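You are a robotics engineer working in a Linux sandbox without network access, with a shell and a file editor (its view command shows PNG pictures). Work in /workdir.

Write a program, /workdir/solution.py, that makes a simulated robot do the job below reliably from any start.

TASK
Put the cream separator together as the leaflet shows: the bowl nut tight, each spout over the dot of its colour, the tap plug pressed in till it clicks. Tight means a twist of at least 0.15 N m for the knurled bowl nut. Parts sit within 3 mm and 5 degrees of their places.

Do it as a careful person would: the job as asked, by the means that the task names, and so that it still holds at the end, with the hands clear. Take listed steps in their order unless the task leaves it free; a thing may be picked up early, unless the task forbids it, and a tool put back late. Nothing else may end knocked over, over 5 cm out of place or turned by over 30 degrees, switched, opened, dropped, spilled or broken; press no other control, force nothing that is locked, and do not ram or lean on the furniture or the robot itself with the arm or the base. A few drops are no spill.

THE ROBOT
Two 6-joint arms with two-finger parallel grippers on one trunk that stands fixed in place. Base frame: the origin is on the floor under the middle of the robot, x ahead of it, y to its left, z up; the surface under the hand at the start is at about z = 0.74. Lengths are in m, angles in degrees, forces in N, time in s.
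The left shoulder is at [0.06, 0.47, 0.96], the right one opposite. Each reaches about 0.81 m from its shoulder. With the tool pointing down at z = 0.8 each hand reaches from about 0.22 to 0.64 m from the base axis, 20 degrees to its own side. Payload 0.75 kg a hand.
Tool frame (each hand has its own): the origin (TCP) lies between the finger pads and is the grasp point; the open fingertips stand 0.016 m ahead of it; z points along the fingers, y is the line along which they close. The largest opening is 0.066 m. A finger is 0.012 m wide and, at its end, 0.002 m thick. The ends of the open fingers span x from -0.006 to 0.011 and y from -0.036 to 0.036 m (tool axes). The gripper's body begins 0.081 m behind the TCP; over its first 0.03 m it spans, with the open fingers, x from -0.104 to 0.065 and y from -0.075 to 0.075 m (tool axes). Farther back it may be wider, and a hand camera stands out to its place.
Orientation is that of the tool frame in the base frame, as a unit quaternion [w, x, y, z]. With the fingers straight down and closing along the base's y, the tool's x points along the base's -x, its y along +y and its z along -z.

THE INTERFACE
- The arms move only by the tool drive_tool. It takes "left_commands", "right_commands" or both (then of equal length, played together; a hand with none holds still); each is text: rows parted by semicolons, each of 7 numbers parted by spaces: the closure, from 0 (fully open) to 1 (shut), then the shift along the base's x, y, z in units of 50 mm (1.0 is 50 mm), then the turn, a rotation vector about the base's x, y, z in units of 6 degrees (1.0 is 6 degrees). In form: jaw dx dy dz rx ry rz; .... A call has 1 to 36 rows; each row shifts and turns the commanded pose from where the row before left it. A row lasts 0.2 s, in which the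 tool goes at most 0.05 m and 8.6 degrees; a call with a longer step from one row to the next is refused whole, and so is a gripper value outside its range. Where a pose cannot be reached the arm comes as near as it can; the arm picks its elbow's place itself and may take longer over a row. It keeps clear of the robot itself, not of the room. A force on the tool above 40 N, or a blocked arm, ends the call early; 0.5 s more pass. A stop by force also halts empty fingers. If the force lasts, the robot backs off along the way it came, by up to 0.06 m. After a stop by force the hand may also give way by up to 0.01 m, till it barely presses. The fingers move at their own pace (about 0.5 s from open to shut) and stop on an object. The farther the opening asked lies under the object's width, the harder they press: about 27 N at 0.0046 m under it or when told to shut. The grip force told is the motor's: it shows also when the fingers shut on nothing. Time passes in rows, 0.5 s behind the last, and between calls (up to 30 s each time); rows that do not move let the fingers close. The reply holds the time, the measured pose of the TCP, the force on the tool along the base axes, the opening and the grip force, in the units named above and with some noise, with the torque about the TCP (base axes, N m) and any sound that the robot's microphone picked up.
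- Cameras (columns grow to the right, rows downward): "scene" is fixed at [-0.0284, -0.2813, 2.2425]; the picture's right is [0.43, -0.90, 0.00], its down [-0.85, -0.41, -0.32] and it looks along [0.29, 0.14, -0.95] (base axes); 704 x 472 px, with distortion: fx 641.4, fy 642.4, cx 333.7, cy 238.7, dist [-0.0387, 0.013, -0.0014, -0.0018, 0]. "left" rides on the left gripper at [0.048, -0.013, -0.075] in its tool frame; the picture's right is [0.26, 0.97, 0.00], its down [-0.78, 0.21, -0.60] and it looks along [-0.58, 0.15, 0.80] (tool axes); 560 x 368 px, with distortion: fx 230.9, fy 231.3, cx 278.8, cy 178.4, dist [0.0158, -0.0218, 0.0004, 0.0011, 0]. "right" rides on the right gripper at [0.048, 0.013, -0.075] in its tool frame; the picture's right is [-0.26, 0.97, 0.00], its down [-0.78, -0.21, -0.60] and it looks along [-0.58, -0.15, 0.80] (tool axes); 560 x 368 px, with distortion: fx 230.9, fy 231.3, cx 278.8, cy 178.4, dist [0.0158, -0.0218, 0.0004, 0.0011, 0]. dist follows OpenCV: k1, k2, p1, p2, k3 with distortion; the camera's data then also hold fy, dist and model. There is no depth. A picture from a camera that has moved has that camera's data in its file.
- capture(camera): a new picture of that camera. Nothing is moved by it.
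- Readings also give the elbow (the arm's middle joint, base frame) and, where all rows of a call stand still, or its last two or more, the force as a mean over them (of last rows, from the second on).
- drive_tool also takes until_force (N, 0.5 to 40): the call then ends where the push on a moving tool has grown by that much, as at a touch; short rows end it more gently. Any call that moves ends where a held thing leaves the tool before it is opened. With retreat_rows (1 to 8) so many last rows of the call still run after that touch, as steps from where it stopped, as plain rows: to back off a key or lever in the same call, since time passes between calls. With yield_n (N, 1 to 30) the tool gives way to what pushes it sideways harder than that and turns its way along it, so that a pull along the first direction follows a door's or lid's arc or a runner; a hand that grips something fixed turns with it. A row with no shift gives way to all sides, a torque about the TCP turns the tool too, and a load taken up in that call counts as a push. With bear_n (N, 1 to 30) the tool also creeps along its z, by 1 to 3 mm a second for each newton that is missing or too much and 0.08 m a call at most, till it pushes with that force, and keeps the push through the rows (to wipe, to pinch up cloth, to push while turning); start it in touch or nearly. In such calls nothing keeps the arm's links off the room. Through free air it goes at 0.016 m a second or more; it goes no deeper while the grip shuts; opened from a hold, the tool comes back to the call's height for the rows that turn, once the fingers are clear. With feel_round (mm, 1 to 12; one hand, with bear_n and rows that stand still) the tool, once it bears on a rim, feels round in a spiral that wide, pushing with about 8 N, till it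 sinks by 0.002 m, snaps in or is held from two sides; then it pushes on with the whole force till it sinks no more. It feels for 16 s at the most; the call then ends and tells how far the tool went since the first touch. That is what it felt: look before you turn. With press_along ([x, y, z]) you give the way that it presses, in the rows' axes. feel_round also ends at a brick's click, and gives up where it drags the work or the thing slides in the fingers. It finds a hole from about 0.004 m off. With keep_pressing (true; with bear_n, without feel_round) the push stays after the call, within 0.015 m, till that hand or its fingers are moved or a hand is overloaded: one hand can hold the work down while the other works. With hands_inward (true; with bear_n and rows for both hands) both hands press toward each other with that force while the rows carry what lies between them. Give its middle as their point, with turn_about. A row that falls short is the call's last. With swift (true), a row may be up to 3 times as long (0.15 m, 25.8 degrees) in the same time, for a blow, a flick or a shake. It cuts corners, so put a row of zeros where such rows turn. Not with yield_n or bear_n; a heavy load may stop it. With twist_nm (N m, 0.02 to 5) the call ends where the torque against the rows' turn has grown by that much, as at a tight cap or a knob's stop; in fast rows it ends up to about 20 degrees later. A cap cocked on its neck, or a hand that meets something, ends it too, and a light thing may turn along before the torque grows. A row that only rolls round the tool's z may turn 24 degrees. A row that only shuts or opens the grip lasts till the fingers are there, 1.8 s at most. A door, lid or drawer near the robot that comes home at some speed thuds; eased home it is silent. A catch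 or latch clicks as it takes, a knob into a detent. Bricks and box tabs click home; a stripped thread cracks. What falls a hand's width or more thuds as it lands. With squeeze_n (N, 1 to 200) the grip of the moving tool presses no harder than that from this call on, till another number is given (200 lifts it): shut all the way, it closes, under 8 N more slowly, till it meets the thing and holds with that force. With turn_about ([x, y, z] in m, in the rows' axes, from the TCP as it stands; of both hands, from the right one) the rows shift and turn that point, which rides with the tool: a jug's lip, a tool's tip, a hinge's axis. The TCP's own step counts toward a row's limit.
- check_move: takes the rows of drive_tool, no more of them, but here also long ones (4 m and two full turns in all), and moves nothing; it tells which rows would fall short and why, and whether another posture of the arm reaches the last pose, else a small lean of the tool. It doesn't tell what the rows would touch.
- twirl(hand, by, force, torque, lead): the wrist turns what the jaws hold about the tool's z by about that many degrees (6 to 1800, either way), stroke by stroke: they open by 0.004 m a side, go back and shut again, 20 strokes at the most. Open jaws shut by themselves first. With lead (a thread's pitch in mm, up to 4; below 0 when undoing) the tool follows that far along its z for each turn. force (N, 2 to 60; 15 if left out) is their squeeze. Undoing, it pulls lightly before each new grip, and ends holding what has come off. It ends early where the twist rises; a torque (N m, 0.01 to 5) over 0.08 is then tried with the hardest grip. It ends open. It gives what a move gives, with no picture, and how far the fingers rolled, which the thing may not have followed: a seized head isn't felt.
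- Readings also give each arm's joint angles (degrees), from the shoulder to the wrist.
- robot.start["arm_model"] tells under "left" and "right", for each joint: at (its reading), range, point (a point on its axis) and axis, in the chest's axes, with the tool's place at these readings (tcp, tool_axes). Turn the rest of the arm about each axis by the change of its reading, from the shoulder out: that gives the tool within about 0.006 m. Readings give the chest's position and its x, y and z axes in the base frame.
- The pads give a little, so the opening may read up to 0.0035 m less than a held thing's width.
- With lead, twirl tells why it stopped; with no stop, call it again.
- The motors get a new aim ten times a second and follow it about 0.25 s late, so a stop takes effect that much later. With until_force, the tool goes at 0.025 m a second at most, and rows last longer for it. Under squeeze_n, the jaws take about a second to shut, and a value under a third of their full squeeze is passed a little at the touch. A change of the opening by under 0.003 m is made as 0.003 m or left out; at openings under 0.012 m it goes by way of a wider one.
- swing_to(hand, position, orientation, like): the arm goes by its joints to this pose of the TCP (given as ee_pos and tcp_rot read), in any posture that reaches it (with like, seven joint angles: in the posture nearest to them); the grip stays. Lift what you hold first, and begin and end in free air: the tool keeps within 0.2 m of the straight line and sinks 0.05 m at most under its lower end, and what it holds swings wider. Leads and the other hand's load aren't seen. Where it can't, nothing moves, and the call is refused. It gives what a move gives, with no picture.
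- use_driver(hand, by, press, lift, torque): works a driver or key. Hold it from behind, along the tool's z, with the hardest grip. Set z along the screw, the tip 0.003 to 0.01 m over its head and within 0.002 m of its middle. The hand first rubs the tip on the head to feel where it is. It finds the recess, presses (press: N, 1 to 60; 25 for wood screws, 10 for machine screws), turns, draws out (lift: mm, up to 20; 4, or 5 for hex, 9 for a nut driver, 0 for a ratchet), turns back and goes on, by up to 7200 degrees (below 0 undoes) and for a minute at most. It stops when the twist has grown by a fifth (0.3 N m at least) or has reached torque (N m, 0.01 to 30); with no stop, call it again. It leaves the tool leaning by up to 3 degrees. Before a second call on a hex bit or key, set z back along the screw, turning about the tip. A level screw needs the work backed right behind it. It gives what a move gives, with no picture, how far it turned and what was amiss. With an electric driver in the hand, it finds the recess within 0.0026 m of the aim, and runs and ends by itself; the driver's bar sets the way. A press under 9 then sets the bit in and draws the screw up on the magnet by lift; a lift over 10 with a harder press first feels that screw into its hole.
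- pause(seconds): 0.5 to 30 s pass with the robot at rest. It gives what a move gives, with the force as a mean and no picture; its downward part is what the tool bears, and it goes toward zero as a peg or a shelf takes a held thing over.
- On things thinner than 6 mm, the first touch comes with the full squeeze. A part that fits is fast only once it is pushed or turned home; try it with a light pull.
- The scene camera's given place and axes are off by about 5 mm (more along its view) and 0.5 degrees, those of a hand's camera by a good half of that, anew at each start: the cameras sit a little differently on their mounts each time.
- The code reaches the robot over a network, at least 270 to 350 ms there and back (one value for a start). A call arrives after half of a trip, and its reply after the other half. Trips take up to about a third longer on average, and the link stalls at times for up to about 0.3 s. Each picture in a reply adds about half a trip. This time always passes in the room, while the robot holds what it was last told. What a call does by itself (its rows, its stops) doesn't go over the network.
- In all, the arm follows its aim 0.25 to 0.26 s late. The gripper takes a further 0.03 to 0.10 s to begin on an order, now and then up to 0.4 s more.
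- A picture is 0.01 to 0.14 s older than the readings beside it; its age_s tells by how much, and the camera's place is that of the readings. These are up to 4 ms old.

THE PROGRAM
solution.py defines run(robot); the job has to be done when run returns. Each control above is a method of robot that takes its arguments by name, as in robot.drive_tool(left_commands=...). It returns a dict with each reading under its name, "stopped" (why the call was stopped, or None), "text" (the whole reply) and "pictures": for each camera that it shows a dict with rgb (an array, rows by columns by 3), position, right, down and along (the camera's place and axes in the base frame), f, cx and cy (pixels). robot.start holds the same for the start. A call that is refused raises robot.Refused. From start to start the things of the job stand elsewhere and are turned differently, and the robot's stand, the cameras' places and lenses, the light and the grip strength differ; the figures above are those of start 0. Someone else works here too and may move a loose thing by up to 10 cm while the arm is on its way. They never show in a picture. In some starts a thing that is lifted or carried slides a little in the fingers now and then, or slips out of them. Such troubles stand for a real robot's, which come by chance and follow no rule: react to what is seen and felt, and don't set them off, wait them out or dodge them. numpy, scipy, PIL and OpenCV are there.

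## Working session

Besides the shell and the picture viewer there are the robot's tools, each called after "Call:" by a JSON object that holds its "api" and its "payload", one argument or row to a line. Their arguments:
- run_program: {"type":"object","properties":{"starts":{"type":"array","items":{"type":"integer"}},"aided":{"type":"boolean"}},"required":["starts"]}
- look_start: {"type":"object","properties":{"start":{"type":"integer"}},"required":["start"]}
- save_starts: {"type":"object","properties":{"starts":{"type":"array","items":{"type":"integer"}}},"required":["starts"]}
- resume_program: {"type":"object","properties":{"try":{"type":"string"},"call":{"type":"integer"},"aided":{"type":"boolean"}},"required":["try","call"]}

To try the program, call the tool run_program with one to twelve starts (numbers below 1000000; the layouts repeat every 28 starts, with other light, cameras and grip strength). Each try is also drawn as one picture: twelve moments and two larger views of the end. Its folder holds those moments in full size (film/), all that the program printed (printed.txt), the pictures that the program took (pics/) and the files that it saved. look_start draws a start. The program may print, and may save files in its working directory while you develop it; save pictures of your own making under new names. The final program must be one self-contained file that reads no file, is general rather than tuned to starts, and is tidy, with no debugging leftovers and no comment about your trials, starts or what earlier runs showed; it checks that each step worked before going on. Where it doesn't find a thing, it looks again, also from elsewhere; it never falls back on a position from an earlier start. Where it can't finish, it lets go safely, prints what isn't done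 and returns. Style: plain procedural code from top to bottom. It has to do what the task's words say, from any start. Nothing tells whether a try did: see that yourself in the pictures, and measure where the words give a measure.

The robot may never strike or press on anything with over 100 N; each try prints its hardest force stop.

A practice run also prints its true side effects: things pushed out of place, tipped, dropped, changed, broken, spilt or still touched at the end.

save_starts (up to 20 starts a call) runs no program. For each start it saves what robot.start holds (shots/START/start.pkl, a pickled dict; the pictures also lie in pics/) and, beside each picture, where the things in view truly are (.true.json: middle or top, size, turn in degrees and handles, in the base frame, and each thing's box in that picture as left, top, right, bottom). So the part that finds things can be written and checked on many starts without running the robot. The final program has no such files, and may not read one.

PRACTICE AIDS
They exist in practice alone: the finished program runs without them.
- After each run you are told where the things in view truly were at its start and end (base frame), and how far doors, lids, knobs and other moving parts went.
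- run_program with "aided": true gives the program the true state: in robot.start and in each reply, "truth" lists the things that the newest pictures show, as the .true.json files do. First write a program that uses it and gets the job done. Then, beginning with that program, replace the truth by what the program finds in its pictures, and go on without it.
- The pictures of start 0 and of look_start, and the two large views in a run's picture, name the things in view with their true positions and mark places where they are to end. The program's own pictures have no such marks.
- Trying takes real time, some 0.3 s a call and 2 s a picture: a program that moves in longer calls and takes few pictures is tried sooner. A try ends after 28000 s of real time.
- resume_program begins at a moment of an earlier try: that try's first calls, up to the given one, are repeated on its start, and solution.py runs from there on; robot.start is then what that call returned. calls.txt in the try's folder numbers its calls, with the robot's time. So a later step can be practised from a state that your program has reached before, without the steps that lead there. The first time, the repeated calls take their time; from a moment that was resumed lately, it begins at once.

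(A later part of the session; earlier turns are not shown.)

```bash
mkdir -p /workdir/src; cd /workdir; cat > src/a_geometry.py <<'E'
"""Puts the cream separator together with two soft arms, guided by their hand cameras."""
import cv2
import numpy as np

MM, DEG = 0.001, np.pi / 180
TABLE = 0.74
UP = np.array([0.0, 0.0, 1.0])
STATE = {}
ARMS = {}
THINGS = {}

# ---------------------------------------------------------------- geometry

UPPER_ARM, FOREARM, WRIST, ELBOW_BEND = 0.3059, 0.300, 0.1997, 11.2 * DEG
SIDE = {'left': 1.0, 'right': -1.0}
JOINT_LOW = np.array([-170, -95, 24, -165, 12, -168]) * DEG
JOINT_HIGH = np.array([170, 66, 165, 165, 120, 168]) * DEG


def turn(vector):
    return cv2.Rodrigues(np.asarray(vector, float))[0]


def turn_vector(R):
    skew = np.array([R[2, 1] - R[1, 2], R[0, 2] - R[2, 0], R[1, 0] - R[0, 1]]) / 2
    size = np.linalg.norm(skew)
    return skew * np.arctan2(size, (np.trace(R) - 1) / 2) / max(size, 1e-12)


def about_y(angle):
    c, s = np.cos(angle), np.sin(angle)
    return np.array([[c, 0, s], [0, 1, 0], [-s, 0, c]])


def about_z(angle):
    c, s = np.cos(angle), np.sin(angle)
    return np.array([[c, -s, 0], [s, c, 0], [0, 0, 1]])


def frame(position=(0, 0, 0), R=None):
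    T = np.eye(4)
    T[:3, 3] = position
    if R is not None:
        T[:3, :3] = R
    return T


def invert(T):
    return frame(-T[:3, :3].T @ T[:3, 3], T[:3, :3].T)


def carry(T, points):
    return np.asarray(points) @ T[:3, :3].T + T[:3, 3]


def shifted(T, shift):
    return frame(T[:3, 3] + shift, T[:3, :3])


def nudged(T, step):
    """T shifted by step[:3] and turned about its own origin by step[3:]."""
    return frame(T[:3, 3] + step[:3], turn(step[3:]) @ T[:3, :3])


def difference(A, B):
    """The step that nudges B into A."""
    return np.r_[A[:3, 3] - B[:3, 3], turn_vector(A[:3, :3] @ B[:3, :3].T)]


def cross_matrix(v):
    return np.array([[0, -v[2], v[1]], [v[2], 0, -v[0]], [-v[1], v[0], 0]])


def wrap(angle):
    return (angle + np.pi) % (2 * np.pi) - np.pi


def leaning(azimuth, tilt):
    """Tool axes with the fingers down and leaning toward the azimuth, the camera under them."""
    return about_z(azimuth) @ about_y(np.pi - tilt)


def shoulder(hand):
    return np.array([0.06, 0.47 * SIDE[hand], 0.96])


def linkage(hand, q):
    """The tool's pose at these joint angles, with each joint's axis and a point on it."""
    waist = about_z(q[0])
    fore = waist @ about_y(q[1] + q[2])
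    rolled = fore @ about_z(q[3])
    R = rolled @ about_y(q[4]) @ about_z(q[5])
    root = shoulder(hand)
    elbow = root + UPPER_ARM * (waist @ about_y(q[1] + ELBOW_BEND))[:, 2]
    wrist = elbow + FOREARM * fore[:, 2]
    axes = np.array([UP, waist[:, 1], waist[:, 1], fore[:, 2], rolled[:, 1], R[:, 2]])
    return frame(wrist + WRIST * R[:, 2], R), axes, np.array([root, root, elbow, wrist, wrist, wrist])


def forward(hand, q):
    return linkage(hand, q)[0]


def jacobian(hand, q, point):
    _, axes, pivots = linkage(hand, q)
    return np.hstack([np.cross(axes, point - pivots), axes]).T


def inverse(hand, T):
    """Joint angles for a tool pose, or None where it is out of reach."""
    wrist = T[:3, 3] - WRIST * T[:3, 2] - shoulder(hand)
    cosine = (wrist @ wrist - UPPER_ARM ** 2 - FOREARM ** 2) / (2 * UPPER_ARM * FOREARM)
    if abs(cosine) > 1:
        return None
    waist, bend = np.arctan2(wrist[1], wrist[0]), np.arccos(cosine)
    lean = np.arctan2(np.hypot(*wrist[:2]), wrist[2]) - np.arctan2(FOREARM * np.sin(bend), UPPER_ARM + FOREARM * cosine)
    M = (about_z(waist) @ about_y(lean + bend)).T @ T[:3, :3]
    return np.array([waist, lean - ELBOW_BEND, bend + ELBOW_BEND, np.arctan2(M[1, 2], M[0, 2]),
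                     np.arccos(np.clip(M[2, 2], -1, 1)), np.arctan2(M[2, 1], -M[2, 0])])


def gravity_levers(hand, q):
    """How hard the arm's weight turns each joint, about 1 at full stretch."""
    T, axes, pivots = linkage(hand, q)
    centres = np.array([pivots[2], pivots[3], carry(T, [-0.02, 0, -0.12])])
    weights = np.array([[0, 0, 0], [0.5, 0.5, 0.9], [0, 0.8, 1.6], [0, 0, 12], [0, 0, 12], [0, 0, 12]])
    arms = weights @ centres - weights.sum(1)[:, None] * pivots
    return (np.cross(arms, -UP) * axes).sum(1)


E
cat > src/b_arm.py <<'E'
# ---------------------------------------------------------------- moving the arms

OPENING = 0.066
STICK = np.array([0.03, 0.10, 0.05, 0.08, 0.08, 0.15]) * DEG


def take_readings(reply):
    for hand, arm in ARMS.items():
        q = np.delete(reply[hand + '_joint angles'], 2) * DEG
        q[[0, 3, 5]] *= -SIDE[hand]
        tcp = forward(hand, q)[:3, 3]
        J = jacobian(hand, q, tcp)[:3]
        arm['q'] = q + J.T @ np.linalg.solve(J @ J.T + 0.03 * np.eye(3), reply[hand + '_ee_pos'] - tcp)
        arm['width'] = reply[hand + '_gripper_width']
        arm['squeeze'] = reply[hand + '_grip_force']
    STATE['reply'] = reply
    record('reply', {k: v for k, v in reply.items() if k not in ('pictures', 'truth', 'arm_model')}, {h: (a['q'], a.get('aim'), a.get('way'), a.get('bias')) for h, a in ARMS.items()})  #dbg
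    return reply


def friction(hand, q):
    """How far each motor's aim must lead before its joint moves."""
    load = gravity_levers(hand, q)
    return np.array([0.14, 0.45 + 0.8 * abs(load[1]), 0.38, 0.14, 0.2, 0.14]) * DEG


def swing(hand, q):
    """Goes to joint angles by the robot's own move, after which the motors' aim is known."""
    arm, T = ARMS[hand], forward(hand, q)
    v = cv2.Rodrigues(T[:3, :3])[0].ravel()
    angle = np.linalg.norm(v)
    quaternion = np.r_[np.cos(angle / 2), np.sin(angle / 2) * v / angle]
    like = np.insert(q * [-SIDE[hand], 1, 1, -SIDE[hand], 1, -SIDE[hand]], 2, 0) / DEG
    arm['aim'], arm['way'] = q.copy(), np.sign(q - arm['q'])
    take_readings(STATE['robot'].swing_to(hand=hand, position=T[:3, 3].tolist(), orientation=quaternion.tolist(), like=like.tolist()))


def send(hand, aims, **options):
    """Plays motor aims, one row each; a step too long for a row is split."""
    arm, rows = ARMS[hand], []
    last = forward(hand, arm['aim'])
    for aim in aims:
        pose = forward(hand, aim)
        step = difference(pose, last)
        count = int(max(np.linalg.norm(step[:3]) / 0.049, np.linalg.norm(step[3:]) / (8.5 * DEG))) + 1
        row = np.r_[arm['jaw'], step[:3] / 0.05 / count, step[3:] / (6 * DEG) / count]
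        rows += [' '.join('%.5f' % value for value in row)] * count
        last, arm['aim'] = pose, aim
    for first in range(0, len(rows), 36):
        reply = take_readings(STATE['robot'].drive_tool(**{hand + '_commands': '; '.join(rows[first:first + 36])}, **options))
        if reply['stopped']:
            break
    return reply


def follow(hand, path, rest=1, free=True, **options):
    """Leads the joints along a path, with the aims ahead by the friction; learns from free moves."""
    arm = ARMS[hand]
    held, aim, way, aims = arm['q'], arm['aim'], arm['way'], []
    moved = np.zeros(6, bool)
    for q in path:
        moving = np.abs(q - held) > STICK
        new_way = np.where(moving, np.sign(q - held), way)
        lead = arm['bias'] + new_way * friction(hand, q)
        if not aims and new_way[1] != way[1]:
            aims.append(np.where(moving, held + lead, aim))
        held, aim, way = np.where(moving, q, held), np.where(moving, q + lead, aim), new_way
        moved |= moving
        aims.append(aim)
    arm['way'] = way
    reply = send(hand, aims + [aim] * rest, **options)
    if free and not reply['stopped']:
        arm['bias'] = arm['bias'] + 0.8 * moved * (held - arm['q'])
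    return reply


E
cat > dev/dbg.py <<'E'
import pickle, time
np.set_printoptions(precision=4, suppress=True, linewidth=200)
LOG = []
def record(*entry): LOG.append(entry)
def save_log(): pickle.dump(LOG, open('log.pkl', 'wb'))
E
cat > dev/x1.py <<'E'
def run(robot):
    STATE['robot'] = robot
    for hand in SIDE: ARMS[hand] = {'jaw': 0.0, 'bias': np.zeros(6)}
    take_readings(robot.start)
    rng = np.random.default_rng(1)
    home = {h: inverse(h, frame([0.36, 0.45 * SIDE[h], 1.06], leaning(0, 10 * DEG))) for h in SIDE}
    for h in ('right', 'left'):
        swing(h, home[h]); print(STATE['reply']['text'][:300], (ARMS[h]['q'] - home[h]) / DEG)
    for h in ('left', 'right'):
        arm = ARMS[h]
        for k in range(14):
            while True:
                p = rng.uniform([0.28, -0.12, 0.93], [0.5, 0.4, 1.0]) * [1, SIDE[h], 1]; d = p - shoulder(h)
                T = frame(p, leaning(np.arctan2(d[1], d[0]) + rng.uniform(-40, 40) * DEG, rng.uniform(15, 50) * DEG))
                q = inverse(h, T); q2 = inverse(h, shifted(T, 0.08 * UP))
                if all(x is not None and (x > JOINT_LOW).all() and (x < JOINT_HIGH).all() for x in (q, q2)): break
            def line(T, z0, z1, n): return [inverse(h, shifted(T, z * UP)) for z in np.linspace(z0, z1, n + 1)[1:]]
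            n = int(np.abs(q2 - arm['q']).max() / (5 * DEG)) + 1
            record('mark', h, k)
            follow(h, list(np.linspace(arm['q'], q2, n + 1)[1:]) + line(T, 0.08, 0.03, 4))
            out = [difference(forward(h, arm['q']), shifted(T, 0.03 * UP))[:3]]
            T = shifted(T, rng.normal(0, 0.002, 3))
            for z0, z1 in ((0.03, 0.015), (0.015, 0.012), (0.012, 0.009), (0.009, -0.01), (-0.01, 0.04)):
                follow(h, line(T, z0, z1, int(abs(z1 - z0) / 0.008) + 1)); out.append(difference(forward(h, arm['q']), shifted(T, z1 * UP))[:3])
            print(h[0], round(np.hypot(*d[:2]), 2), *[(o * 1000).round(1) for o in out], (arm['bias'] / DEG).round(1))
        n = int(np.abs(home[h] - arm['q']).max() / (5 * DEG)) + 1
        follow(h, list(np.linspace(arm['q'], home[h], n + 1)[1:]))
    save_log()
E
cat src/a_geometry.py dev/dbg.py src/b_arm.py dev/x1.py > solution.py; python -c "
import solution as s, numpy as np
for p,t in (([.3,.4,.9],0),([.45,-.1,.9],40)):
  q=s.inverse('left',s.frame(p,s.leaning(-.9,t*s.DEG))); print(q/s.DEG,s.gravity_levers('left',q))"
```

```text
[-16.2602 -11.1541 134.796   -0.      56.3582  35.306 ] [0.     0.3648 0.6255 0.1155 0.1959 0.    ]
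[-56.5436  49.8812  50.6721   5.013   39.6611  -7.6801] [ 0.      0.9813  0.8139 -0.0681  0.7914 -0.    ]
```

Call:
{"api": "run_program", "payload": {
  "starts": [1]
}}

```text
start 1: the program ran to its end; ended at 371 s after 172 calls; force stops 0; side effects: none; picture: runs/007_start1/film.png
truly, at the start (base frame, m): bowl base middle [0.53, 0.053, 0.783], turned 146.0 degrees; sealing ring middle [0.256, 0.296, 0.76], turned -84.0 degrees; cone disc middle [0.265, 0.206, 0.772], turned -84.0 degrees; cone disc middle [0.274, 0.117, 0.772], turned -84.0 degrees; cone disc middle [0.284, 0.027, 0.772], turned -84.0 degrees; cone disc middle [0.345, 0.305, 0.772], turned -84.0 degrees; cone disc middle [0.354, 0.216, 0.772], turned -84.0 degrees; cone disc middle [0.364, 0.126, 0.772], turned -84.0 degrees; brass top disc middle [0.373, 0.037, 0.777], turned -84.0 degrees; bowl hood middle [0.48, 0.248, 0.773], turned 88.0 degrees; skim milk spout middle [0.396, -0.235, 0.769], turned 70.0 degrees; cream spout middle [0.253, -0.447, 0.761], turned -93.0 degrees; float chamber middle [0.602, -0.242, 0.763], turned -67.0 degrees; milk float middle [0.559, 0.395, 0.753], turned 74.0 degrees; milk tank middle [0.589, -0.454, 0.78], turned -92.0 degrees; knurled bowl nut middle [0.583, 0.31, 0.746], turned 8.0 degrees
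truly, at the end (base frame, m): bowl base middle [0.53, 0.053, 0.783], turned 146.0 degrees; sealing ring middle [0.256, 0.296, 0.76], turned -84.0 degrees; cone disc middle [0.265, 0.206, 0.772], turned -84.0 degrees; cone disc middle [0.274, 0.117, 0.772], turned -84.0 degrees; cone disc middle [0.284, 0.027, 0.772], turned -84.0 degrees; cone disc middle [0.345, 0.305, 0.772], turned -84.0 degrees; cone disc middle [0.354, 0.216, 0.772], turned -84.0 degrees; cone disc middle [0.364, 0.126, 0.772], turned -84.0 degrees; brass top disc middle [0.373, 0.037, 0.777], turned -84.0 degrees; bowl hood middle [0.48, 0.248, 0.773], turned 88.0 degrees; skim milk spout middle [0.396, -0.235, 0.769], turned 70.0 degrees; cream spout middle [0.253, -0.447, 0.761], turned -93.0 degrees; float chamber middle [0.602, -0.242, 0.763], turned -67.0 degrees; milk float middle [0.559, 0.395, 0.753], turned 74.0 degrees; milk tank middle [0.589, -0.454, 0.78], turned -92.0 degrees; knurled bowl nut middle [0.583, 0.31, 0.746], turned 8.0 degrees
.62 [ 1.   1.1 -2.8] [ 0.2 -1.   0.3] [ 1.5  0.1 -1.3] [-0.6  0.  -2. ] [-0.7  1.5  2.3] [-1.5 -0.1 -1.6] [-0.1 -1.3 -0.6  0.3 -0.4 -0.2]
l 0.4 [2.  0.3 4.9] [-0.3 -0.1  1.3] [ 0.3 -0.3  0.7] [-0.1  0.1  0.2] [ 0.6  0.1 -0.8] [-0.1 -1.3 -1. ] [ 0.  -1.  -0.3 -0.  -0.2 -0.1]
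l 0.51 [ 0.3  1.5 -1.9] [0.5 0.1 0.2] [-0.9 -0.1 -2.8] [0.6 0.5 0.3] [1.  0.1 2. ] [-1.  -1.6 -2.6] [ 0.  -1.2 -0.6  0.1 -0.1 -0.1]
l 0.43 [0.3 1.  4.4] [ 1.3 -0.1  0.3] [ 0.1 -0.6  0.5] [0.3 0.5 0. ] [-1.3  0.1  0.7] [ 0.8  0.4 -1.6] [-0.2 -0.9 -0.3  0.1 -0.3 -0.1]
r 0.52 [ -0.3  -0.7 -13.5] [ 0.  -1.2 -5.6] [-1.2 -0.9 -0.5] [ 0.2 -0.1  1.8] [-0.2 -1.1 -1.4] [-1.2  0.5 -1.2] [-0.1 -1.2 -0.4 -0.1 -0.1  0.1]
r 0.48 [ 1.4 -1.4  3.2] [ 0.2 -1.4 -0.5] [-1.   0.7 -0.7] [-0.   0.9  0.7] [-0.5  0.5  1. ] [-1.2 -0.5 -3. ] [-0.1 -0.9 -0.8  0.1  0.  -0. ]
r 0.41 [-0.1 -0.1  4.2] [ 0.6 -0.2  1. ] [-0.5  0.1  0.1] [-0.3 -0.1 -0.1] [-0.4 -0.1 -1.4] [-1.3  0.1 -0.9] [-0.3 -0.5 -0.9 -0.  -0.   0.1]
r 0.53 [ 0.8  0.7 -3.7] [ 1.3  0.9 -0.1] [ 0.2 -0.1 -0.8] [-0.3 -0.2  1.7] [-0.3 -1.2  1.4] [-0.6  1.5 -1.8] [-0.2 -1.2 -0.4 -0.5 -0.2  0.4]
r 0.56 [ 1.8 -2.9 -0.9] [-0.  -0.2  0. ] [-0.1 -0.   0.8] [-0.2  0.2 -0.2] [0.3 0.7 0.4] [-1.5 -0.6 -2.8] [ 0.  -1.1 -0.7  0.1 -0.2 -0.2]
r 0.53 [ 0.6  1.1 -0.3] [-0.4  0.9  0.6] [ 0.  -0.8 -0.9] [0.7 0.4 0.8] [-0.5 -1.  -1.1] [-0.1 -0.5 -1.9] [ 0.  -1.2 -0.8 -0.2 -0.  -0. ]
r 0.53 [0.7 0.2 0.8] [-1.   0.2  0.2] [ 0.1 -0.5 -0.4] [ 0.3 -1.  -2.2] [-0.6  1.4  2.1] [ 0.1 -0.6  0.8] [ 0.  -0.8 -1.1  0.1  0.2  0.1]
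r 0.39 [ 1.  -0.6  5.3] [-0.6  0.9  1.1] [ 0.2 -0.6  0.1] [-0.5 -0.2  0.7] [-0.6  0.3 -0. ] [-0.7  0.7 -1.6] [-0.1 -0.2 -0.9 -0.1 -0.2  0.1]
r 0.62 [ -0.1   1.1 -10.8] [ 2.1  0.6 -6.2] [ 1.6 -0.   3.3] [-1.6 -1.  -1.8] [ 0.5 -1.2  2.4] [ 0.  -1.3 -3.1] [-0.2 -1.1 -1.4 -0.1  0.2  0.1]
r 0.47 [ 3.  -0.7  7.2] [-0.2  0.4  1. ] [-0.4  0.5 -0.5] [ 0.7  0.6 -0. ] [-1.   0.3 -0.5] [-1.5 -1.  -2.1] [-0.  -0.7 -1.4 -0.3  0.3  0.2]
r 0.5 [ 0.1 -0.4  2.5] [0.4 0.1 0.1] [ 0.2  0.6 -0.3] [1.  0.4 0.1] [-0.4  0.2 -1.7] [-0.4 -0.7 -2.6] [-0.1 -0.8 -1.3  0.2  0.4 -0.3]
r 0.59 [-2.4  1.6 -1.9] [ 1.8 -0.9 -2.9] [-0.5 -0.3 -0.6] [-0.3  0.5 -0.3] [-0.2  2.2  3.6] [-0.8 -0.5 -3.7] [-0.2 -1.2 -1.2 -0.   0.5 -0.2]
r 0.46 [-1.1  0.1  6.6] [ 0.6 -0.6  2.4] [0.  0.1 0.2] [-0.2 -0.3  0. ] [0.2 0.6 0.4] [-0.5  0.4 -1.9] [-0.1 -0.5 -1.  -0.  -0.   0.1]
r 0.37 [-1.5  3.   2.2] [-0.1  0.8  0.8] [ 0.9 -0.2 -0.1] [-0.  -0.4  0.1] [ 0.8 -0.4  0.4] [-1.3  1.6 -1.2] [-0.6 -0.7 -0.6  0.1 -0.2 -0.6]
```

```bash
cd /workdir; head -c 1200 runs/007_start1/printed.txt; cat > dev/t2.py <<'E'
import sys,pickle; sys.path.insert(0,'.')
exec(open('src/a_geometry.py').read()); np.set_printoptions(precision=2,suppress=True,linewidth=200)
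L=pickle.load(open(sys.argv[1],'rb'))
D={'left':[],'right':[]}
for i,e in enumerate(L):
    if e[0]=='mark':
        h=e[1]; S=[L[i+k][2][h] for k in (1,5,6)]; D[h].append(S)
for h in D:
    for S in D[h]:
        a,b=S[1],S[2]; lev=gravity_levers(h,a[0])
        ea,eb=(a[1]-a[0])/DEG,(b[1]-b[0])/DEG
        m=(difference(forward(h,a[0]),forward(h,a[1]))+difference(forward(h,b[0]),forward(h,b[1])))/2
        print(h[0],lev[1:5],'mid',(ea+eb)/2,'f',((ea-eb)/(a[2]-b[2]+1e-9)*(a[2]!=b[2]))[[1,2,4]],m[:3]*1000,m[3:]/DEG)
E
python dev/t2.py runs/007_start1/log.pkl
```

```text
time: 1.9
left_ee_pos: [0.3426, 0.2408, 1.0529]
left_tcp_rot: [-0.004, 0.001, 1.0, 0.003]
left_contact_force: [0.2, 0.1, -0.5]
left_wrist_torque: [0.06, -0.01, 0.01]
left_gripper_width: 0.066
left_grip_force: 0.0
left_joint angles: [39.1, 1.2, 0.0, 89.9, -0.1, 89.5, 38.9]
left_elbow: [0.111, 0.428,  [ 0.2827  1.6061 -0.157  -0.0414  0.3408  0.504 ]
time: 3.7
left_ee_pos: [0.3621, 0.4485, 1.0525]
left_tcp_rot: [0.072, -0.002, 0.997, 0.0]
left_contact_force: [11.2, -1.4, 4.1]
left_wrist_torque: [0.07, 0.31, 0.03]
left_gripper_width: 0.066
left_grip_force: 0.1
left_joint angles: [4.5, -16.0, 0.0, 108.8, -0.7, 79.0, 4.7]
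left_elbow: [0.035, 0.4719 [-0.203   1.5785 -0.1776 -0.0716  0.3444 -0.304 ]
l 0.35 [-2.1  0.3 -6.5] [ 0.2  1.4 -1. ] [-0.4 -0.7 -1.1] [-0.5  0.4 -0.1] [ 0.3 -0.3  0.5] [ 0.  -0.6 -0.1] [ 0.1 -0.8 -0.2  0.2 -0.2 -0.2]
l 0.58 [ 0.8  2.3 -6.3] [-0.1  0.6 -3.1] [-0.3  0.8 -0.8] [-0.8 -0.8  0.8] [ 1.9 -0.7 -1.3] [ 1.2  0.5 -2.7] [-0.1 -1.6 -0.3 -0.2 -0.2  0.1]
l 0.44 [-2.7 -1.   4.3] [0.2 0.4 0.8] [-0.3  0.   0.2] [-0.3 -0.6  0.5] [ 0.1  0.2 -0.6] [ 0.2  0.9 -1. ] [ 0.1 -1.1 -0.2  0.2 -0.5 -0. ]
l 0.54 [ 1.   1.6 -0.8] [-0.4 -0.2 -0.8] [-0.5 -0.3 -0.2] [0.7 0.1 0.4] [ 1.2 l [ 0.44  0.68 -0.39  0.28] mid [ 0.03 -0.81 -0.2   0.26 -0.27 -0.25] f [0.8  0.41 0.26] [-1.5   0.25 -6.56] [ 0.52  1.23 -0.02]
l [0.85 0.78 0.37 0.5 ] mid [ 0.1  -1.56 -0.26 -0.32 -0.21  0.16] f [1.19 0.42 0.22] [ -0.35  -0.02 -18.2 ] [ 1.56  1.37 -0.08]
l [ 0.56  0.73 -0.57  0.21] mid [ 0.09 -1.06 -0.16  0.32 -0.45 -0.13] f [0.93 0.45 0.1 ] [-0.67  0.08 -9.9 ] [1.39 0.86 0.22]
l [ 0.71  0.73 -0.16  0.69] mid [ 0.03 -1.24 -0.39 -0.34 -0.1   0.37] f [1.06 0.51 0.23] [ -0.72   1.06 -14.64] [1.13 1.23 0.14]
l [ 0.6   0.68 -0.19  0.38] mid [ 0.03 -0.9  -0.43  0.46 -0.21 -0.37] f [1.   0.47 0.4 ] [ -1.29   1.76 -11.1 ] [1.17 0.96 0.12]
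l [0.58 0.72 0.47 0.24] mid [-0.19 -0.9  -0.36 -0.08 -0.34 -0.11] f [0.92 0.42 0.31] [ -0.3    1.31 -10.06] [ 0.81  1.19 -0.14]
l [ 0.88  0.77 -0.48  0.4 ] mid [-0.1  -1.54 -0.39  0.13 -0.23  0.02] f [1.36 0.38 0.21] [  0.35   1.88 -20.13] [1.74 1.16 0.3 ]
l [ 0.4   0.73 -0.33  0.43] mid [-0.12 -0.69 -0.26  0.15 -0.24 -0.16] f [0.78 0.31 0.01] [-0.22  1.21 -6.11] [1.   0.71 0.09]
l [ 0.68  0.74 -0.23  0.5 ] mid [ 0.04 -1.03 -0.55  0.17  0.14 -0.07] f [1.01 0.47 0.22] [ -1.52   0.03 -12.06] [ 0.72  1.28 -0.08]
l [ 0.67  0.74 -0.16  0.53] mid [-0.02 -0.98 -0.41  0.18 -0.21 -0.22] f [1.03 0.56 0.46] [ -1.04   1.33 -11.03] [ 1.36  0.88 -0.09]
l [0.85 0.8  0.17 0.76] mid [-0.13 -1.17 -0.73  0.39 -0.21 -0.44] f [ 1.24  0.27 -0.03] [ -0.37   1.34 -18.38] [ 1.66  1.19 -0.18]
l [ 0.52  0.72 -0.03  0.57] mid [-0.17 -0.95 -0.32 -0.01 -0.16 -0.08] f [0.95 0.35 0.19] [-0.61  1.69 -8.78] [0.66 1.27 0.12]
l [ 0.75  0.78 -0.17  0.51] mid [-0.05 -1.07 -0.58  0.16 -0.07 -0.26] f [1.21 0.34 0.21] [ -0.34   0.8  -13.46] [ 1.56  0.8  -0.14]
l [ 0.55  0.75 -0.24  0.56] mid [-0.13 -0.82 -0.32  0.12 -0.3  -0.07] f [1.02 0.37 0.23] [-0.18  1.42 -8.8 ] [1.   1.05 0.19]
r [0.69 0.74 0.22 0.62] mid [-0.   -1.18 -0.52 -0.17  0.05  0.12] f [ 1.1   0.26 -0.01] [ -0.91  -1.04 -14.2 ] [-1.46  0.84  0.03]
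r [ 0.61  0.77 -0.23  0.63] mid [-0.02 -0.91 -0.65 -0.1  -0.    0.09] f [0.97 0.57 0.25] [ -1.08  -0.19 -11.92] [-0.75  1.34  0.07]
r [0.47 0.73 0.29 0.5 ] mid [-0.16 -0.51 -0.82 -0.17  0.03  0.1 ] f [0.8  0.46 0.15] [-2.41 -1.62 -9.45] [-1.11  0.71  0.15]
r [0.71 0.76 0.48 0.41] mid [-0.01 -1.   -0.54 -0.31 -0.07  0.3 ] f [1.26 0.14 0.04] [ -0.95  -0.34 -13.48] [-1.49  0.88  0.13]
r [ 0.74  0.79 -0.17  0.74] mid [ 0.04 -1.13 -0.5  -0.   -0.35 -0.23] f [0.94 0.77 0.46] [ -0.48  -0.6  -15.46] [-1.18  1.63 -0.13]
r [0.8  0.77 0.   0.49] mid [-0.15 -1.05 -0.92  0.06  0.13 -0.17] f [ 1.25  0.23 -0.03] [ -2.39  -0.78 -15.29] [-1.36  1.24  0.02]
r [ 0.8   0.76 -0.27  0.39] mid [-0.04 -0.85 -1.1   0.07  0.24  0.13] f [1.06 0.39 0.14] [ -2.22  -1.72 -14.32] [-1.17  1.23  0.15]
r [0.43 0.73 0.2  0.61] mid [-0.11 -0.17 -0.92 -0.11 -0.16  0.1 ] f [0.87 0.39 0.14] [-3.74 -1.59 -8.1 ] [-0.68  1.06  0.06]
r [ 0.89  0.8  -0.06  0.67] mid [-0.21 -1.09 -1.35  0.09  0.26 -0.14] f [1.23 0.46 0.11] [ -3.19  -1.24 -20.61] [-1.84  1.17  0.11]
r [ 0.66  0.73 -0.25  0.49] mid [-0.12 -0.76 -1.18 -0.21  0.25  0.21] f [0.9  0.66 0.34] [ -4.21  -0.88 -13.26] [-0.78  1.46  0.22]
r [0.73 0.75 0.38 0.37] mid [-0.14 -0.78 -1.16  0.16  0.32 -0.29] f [1.05 0.56 0.29] [ -2.23  -1.02 -13.44] [-1.14  1.06 -0.03]
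r [0.89 0.78 0.28 0.49] mid [-0.39 -1.25 -0.92  0.06  0.3  -0.24] f [1.07 0.83 0.52] [ -4.06   0.41 -18.32] [-1.64  0.8   0.23]
r [ 0.57  0.71 -0.48  0.1 ] mid [ 0.01 -0.48 -1.02 -0.13  0.05  0.18] f [1.   0.37 0.1 ] [ -3.3   -0.64 -10.52] [-0.24  1.35  0.02]
r [0.46 0.7  0.22 0.51] mid [-0.49 -0.58 -0.59  0.04 -0.13 -0.47] f [0.97 0.31 0.11] [-3.84 -0.38 -7.58] [-0.93  0.79  0.03]
```

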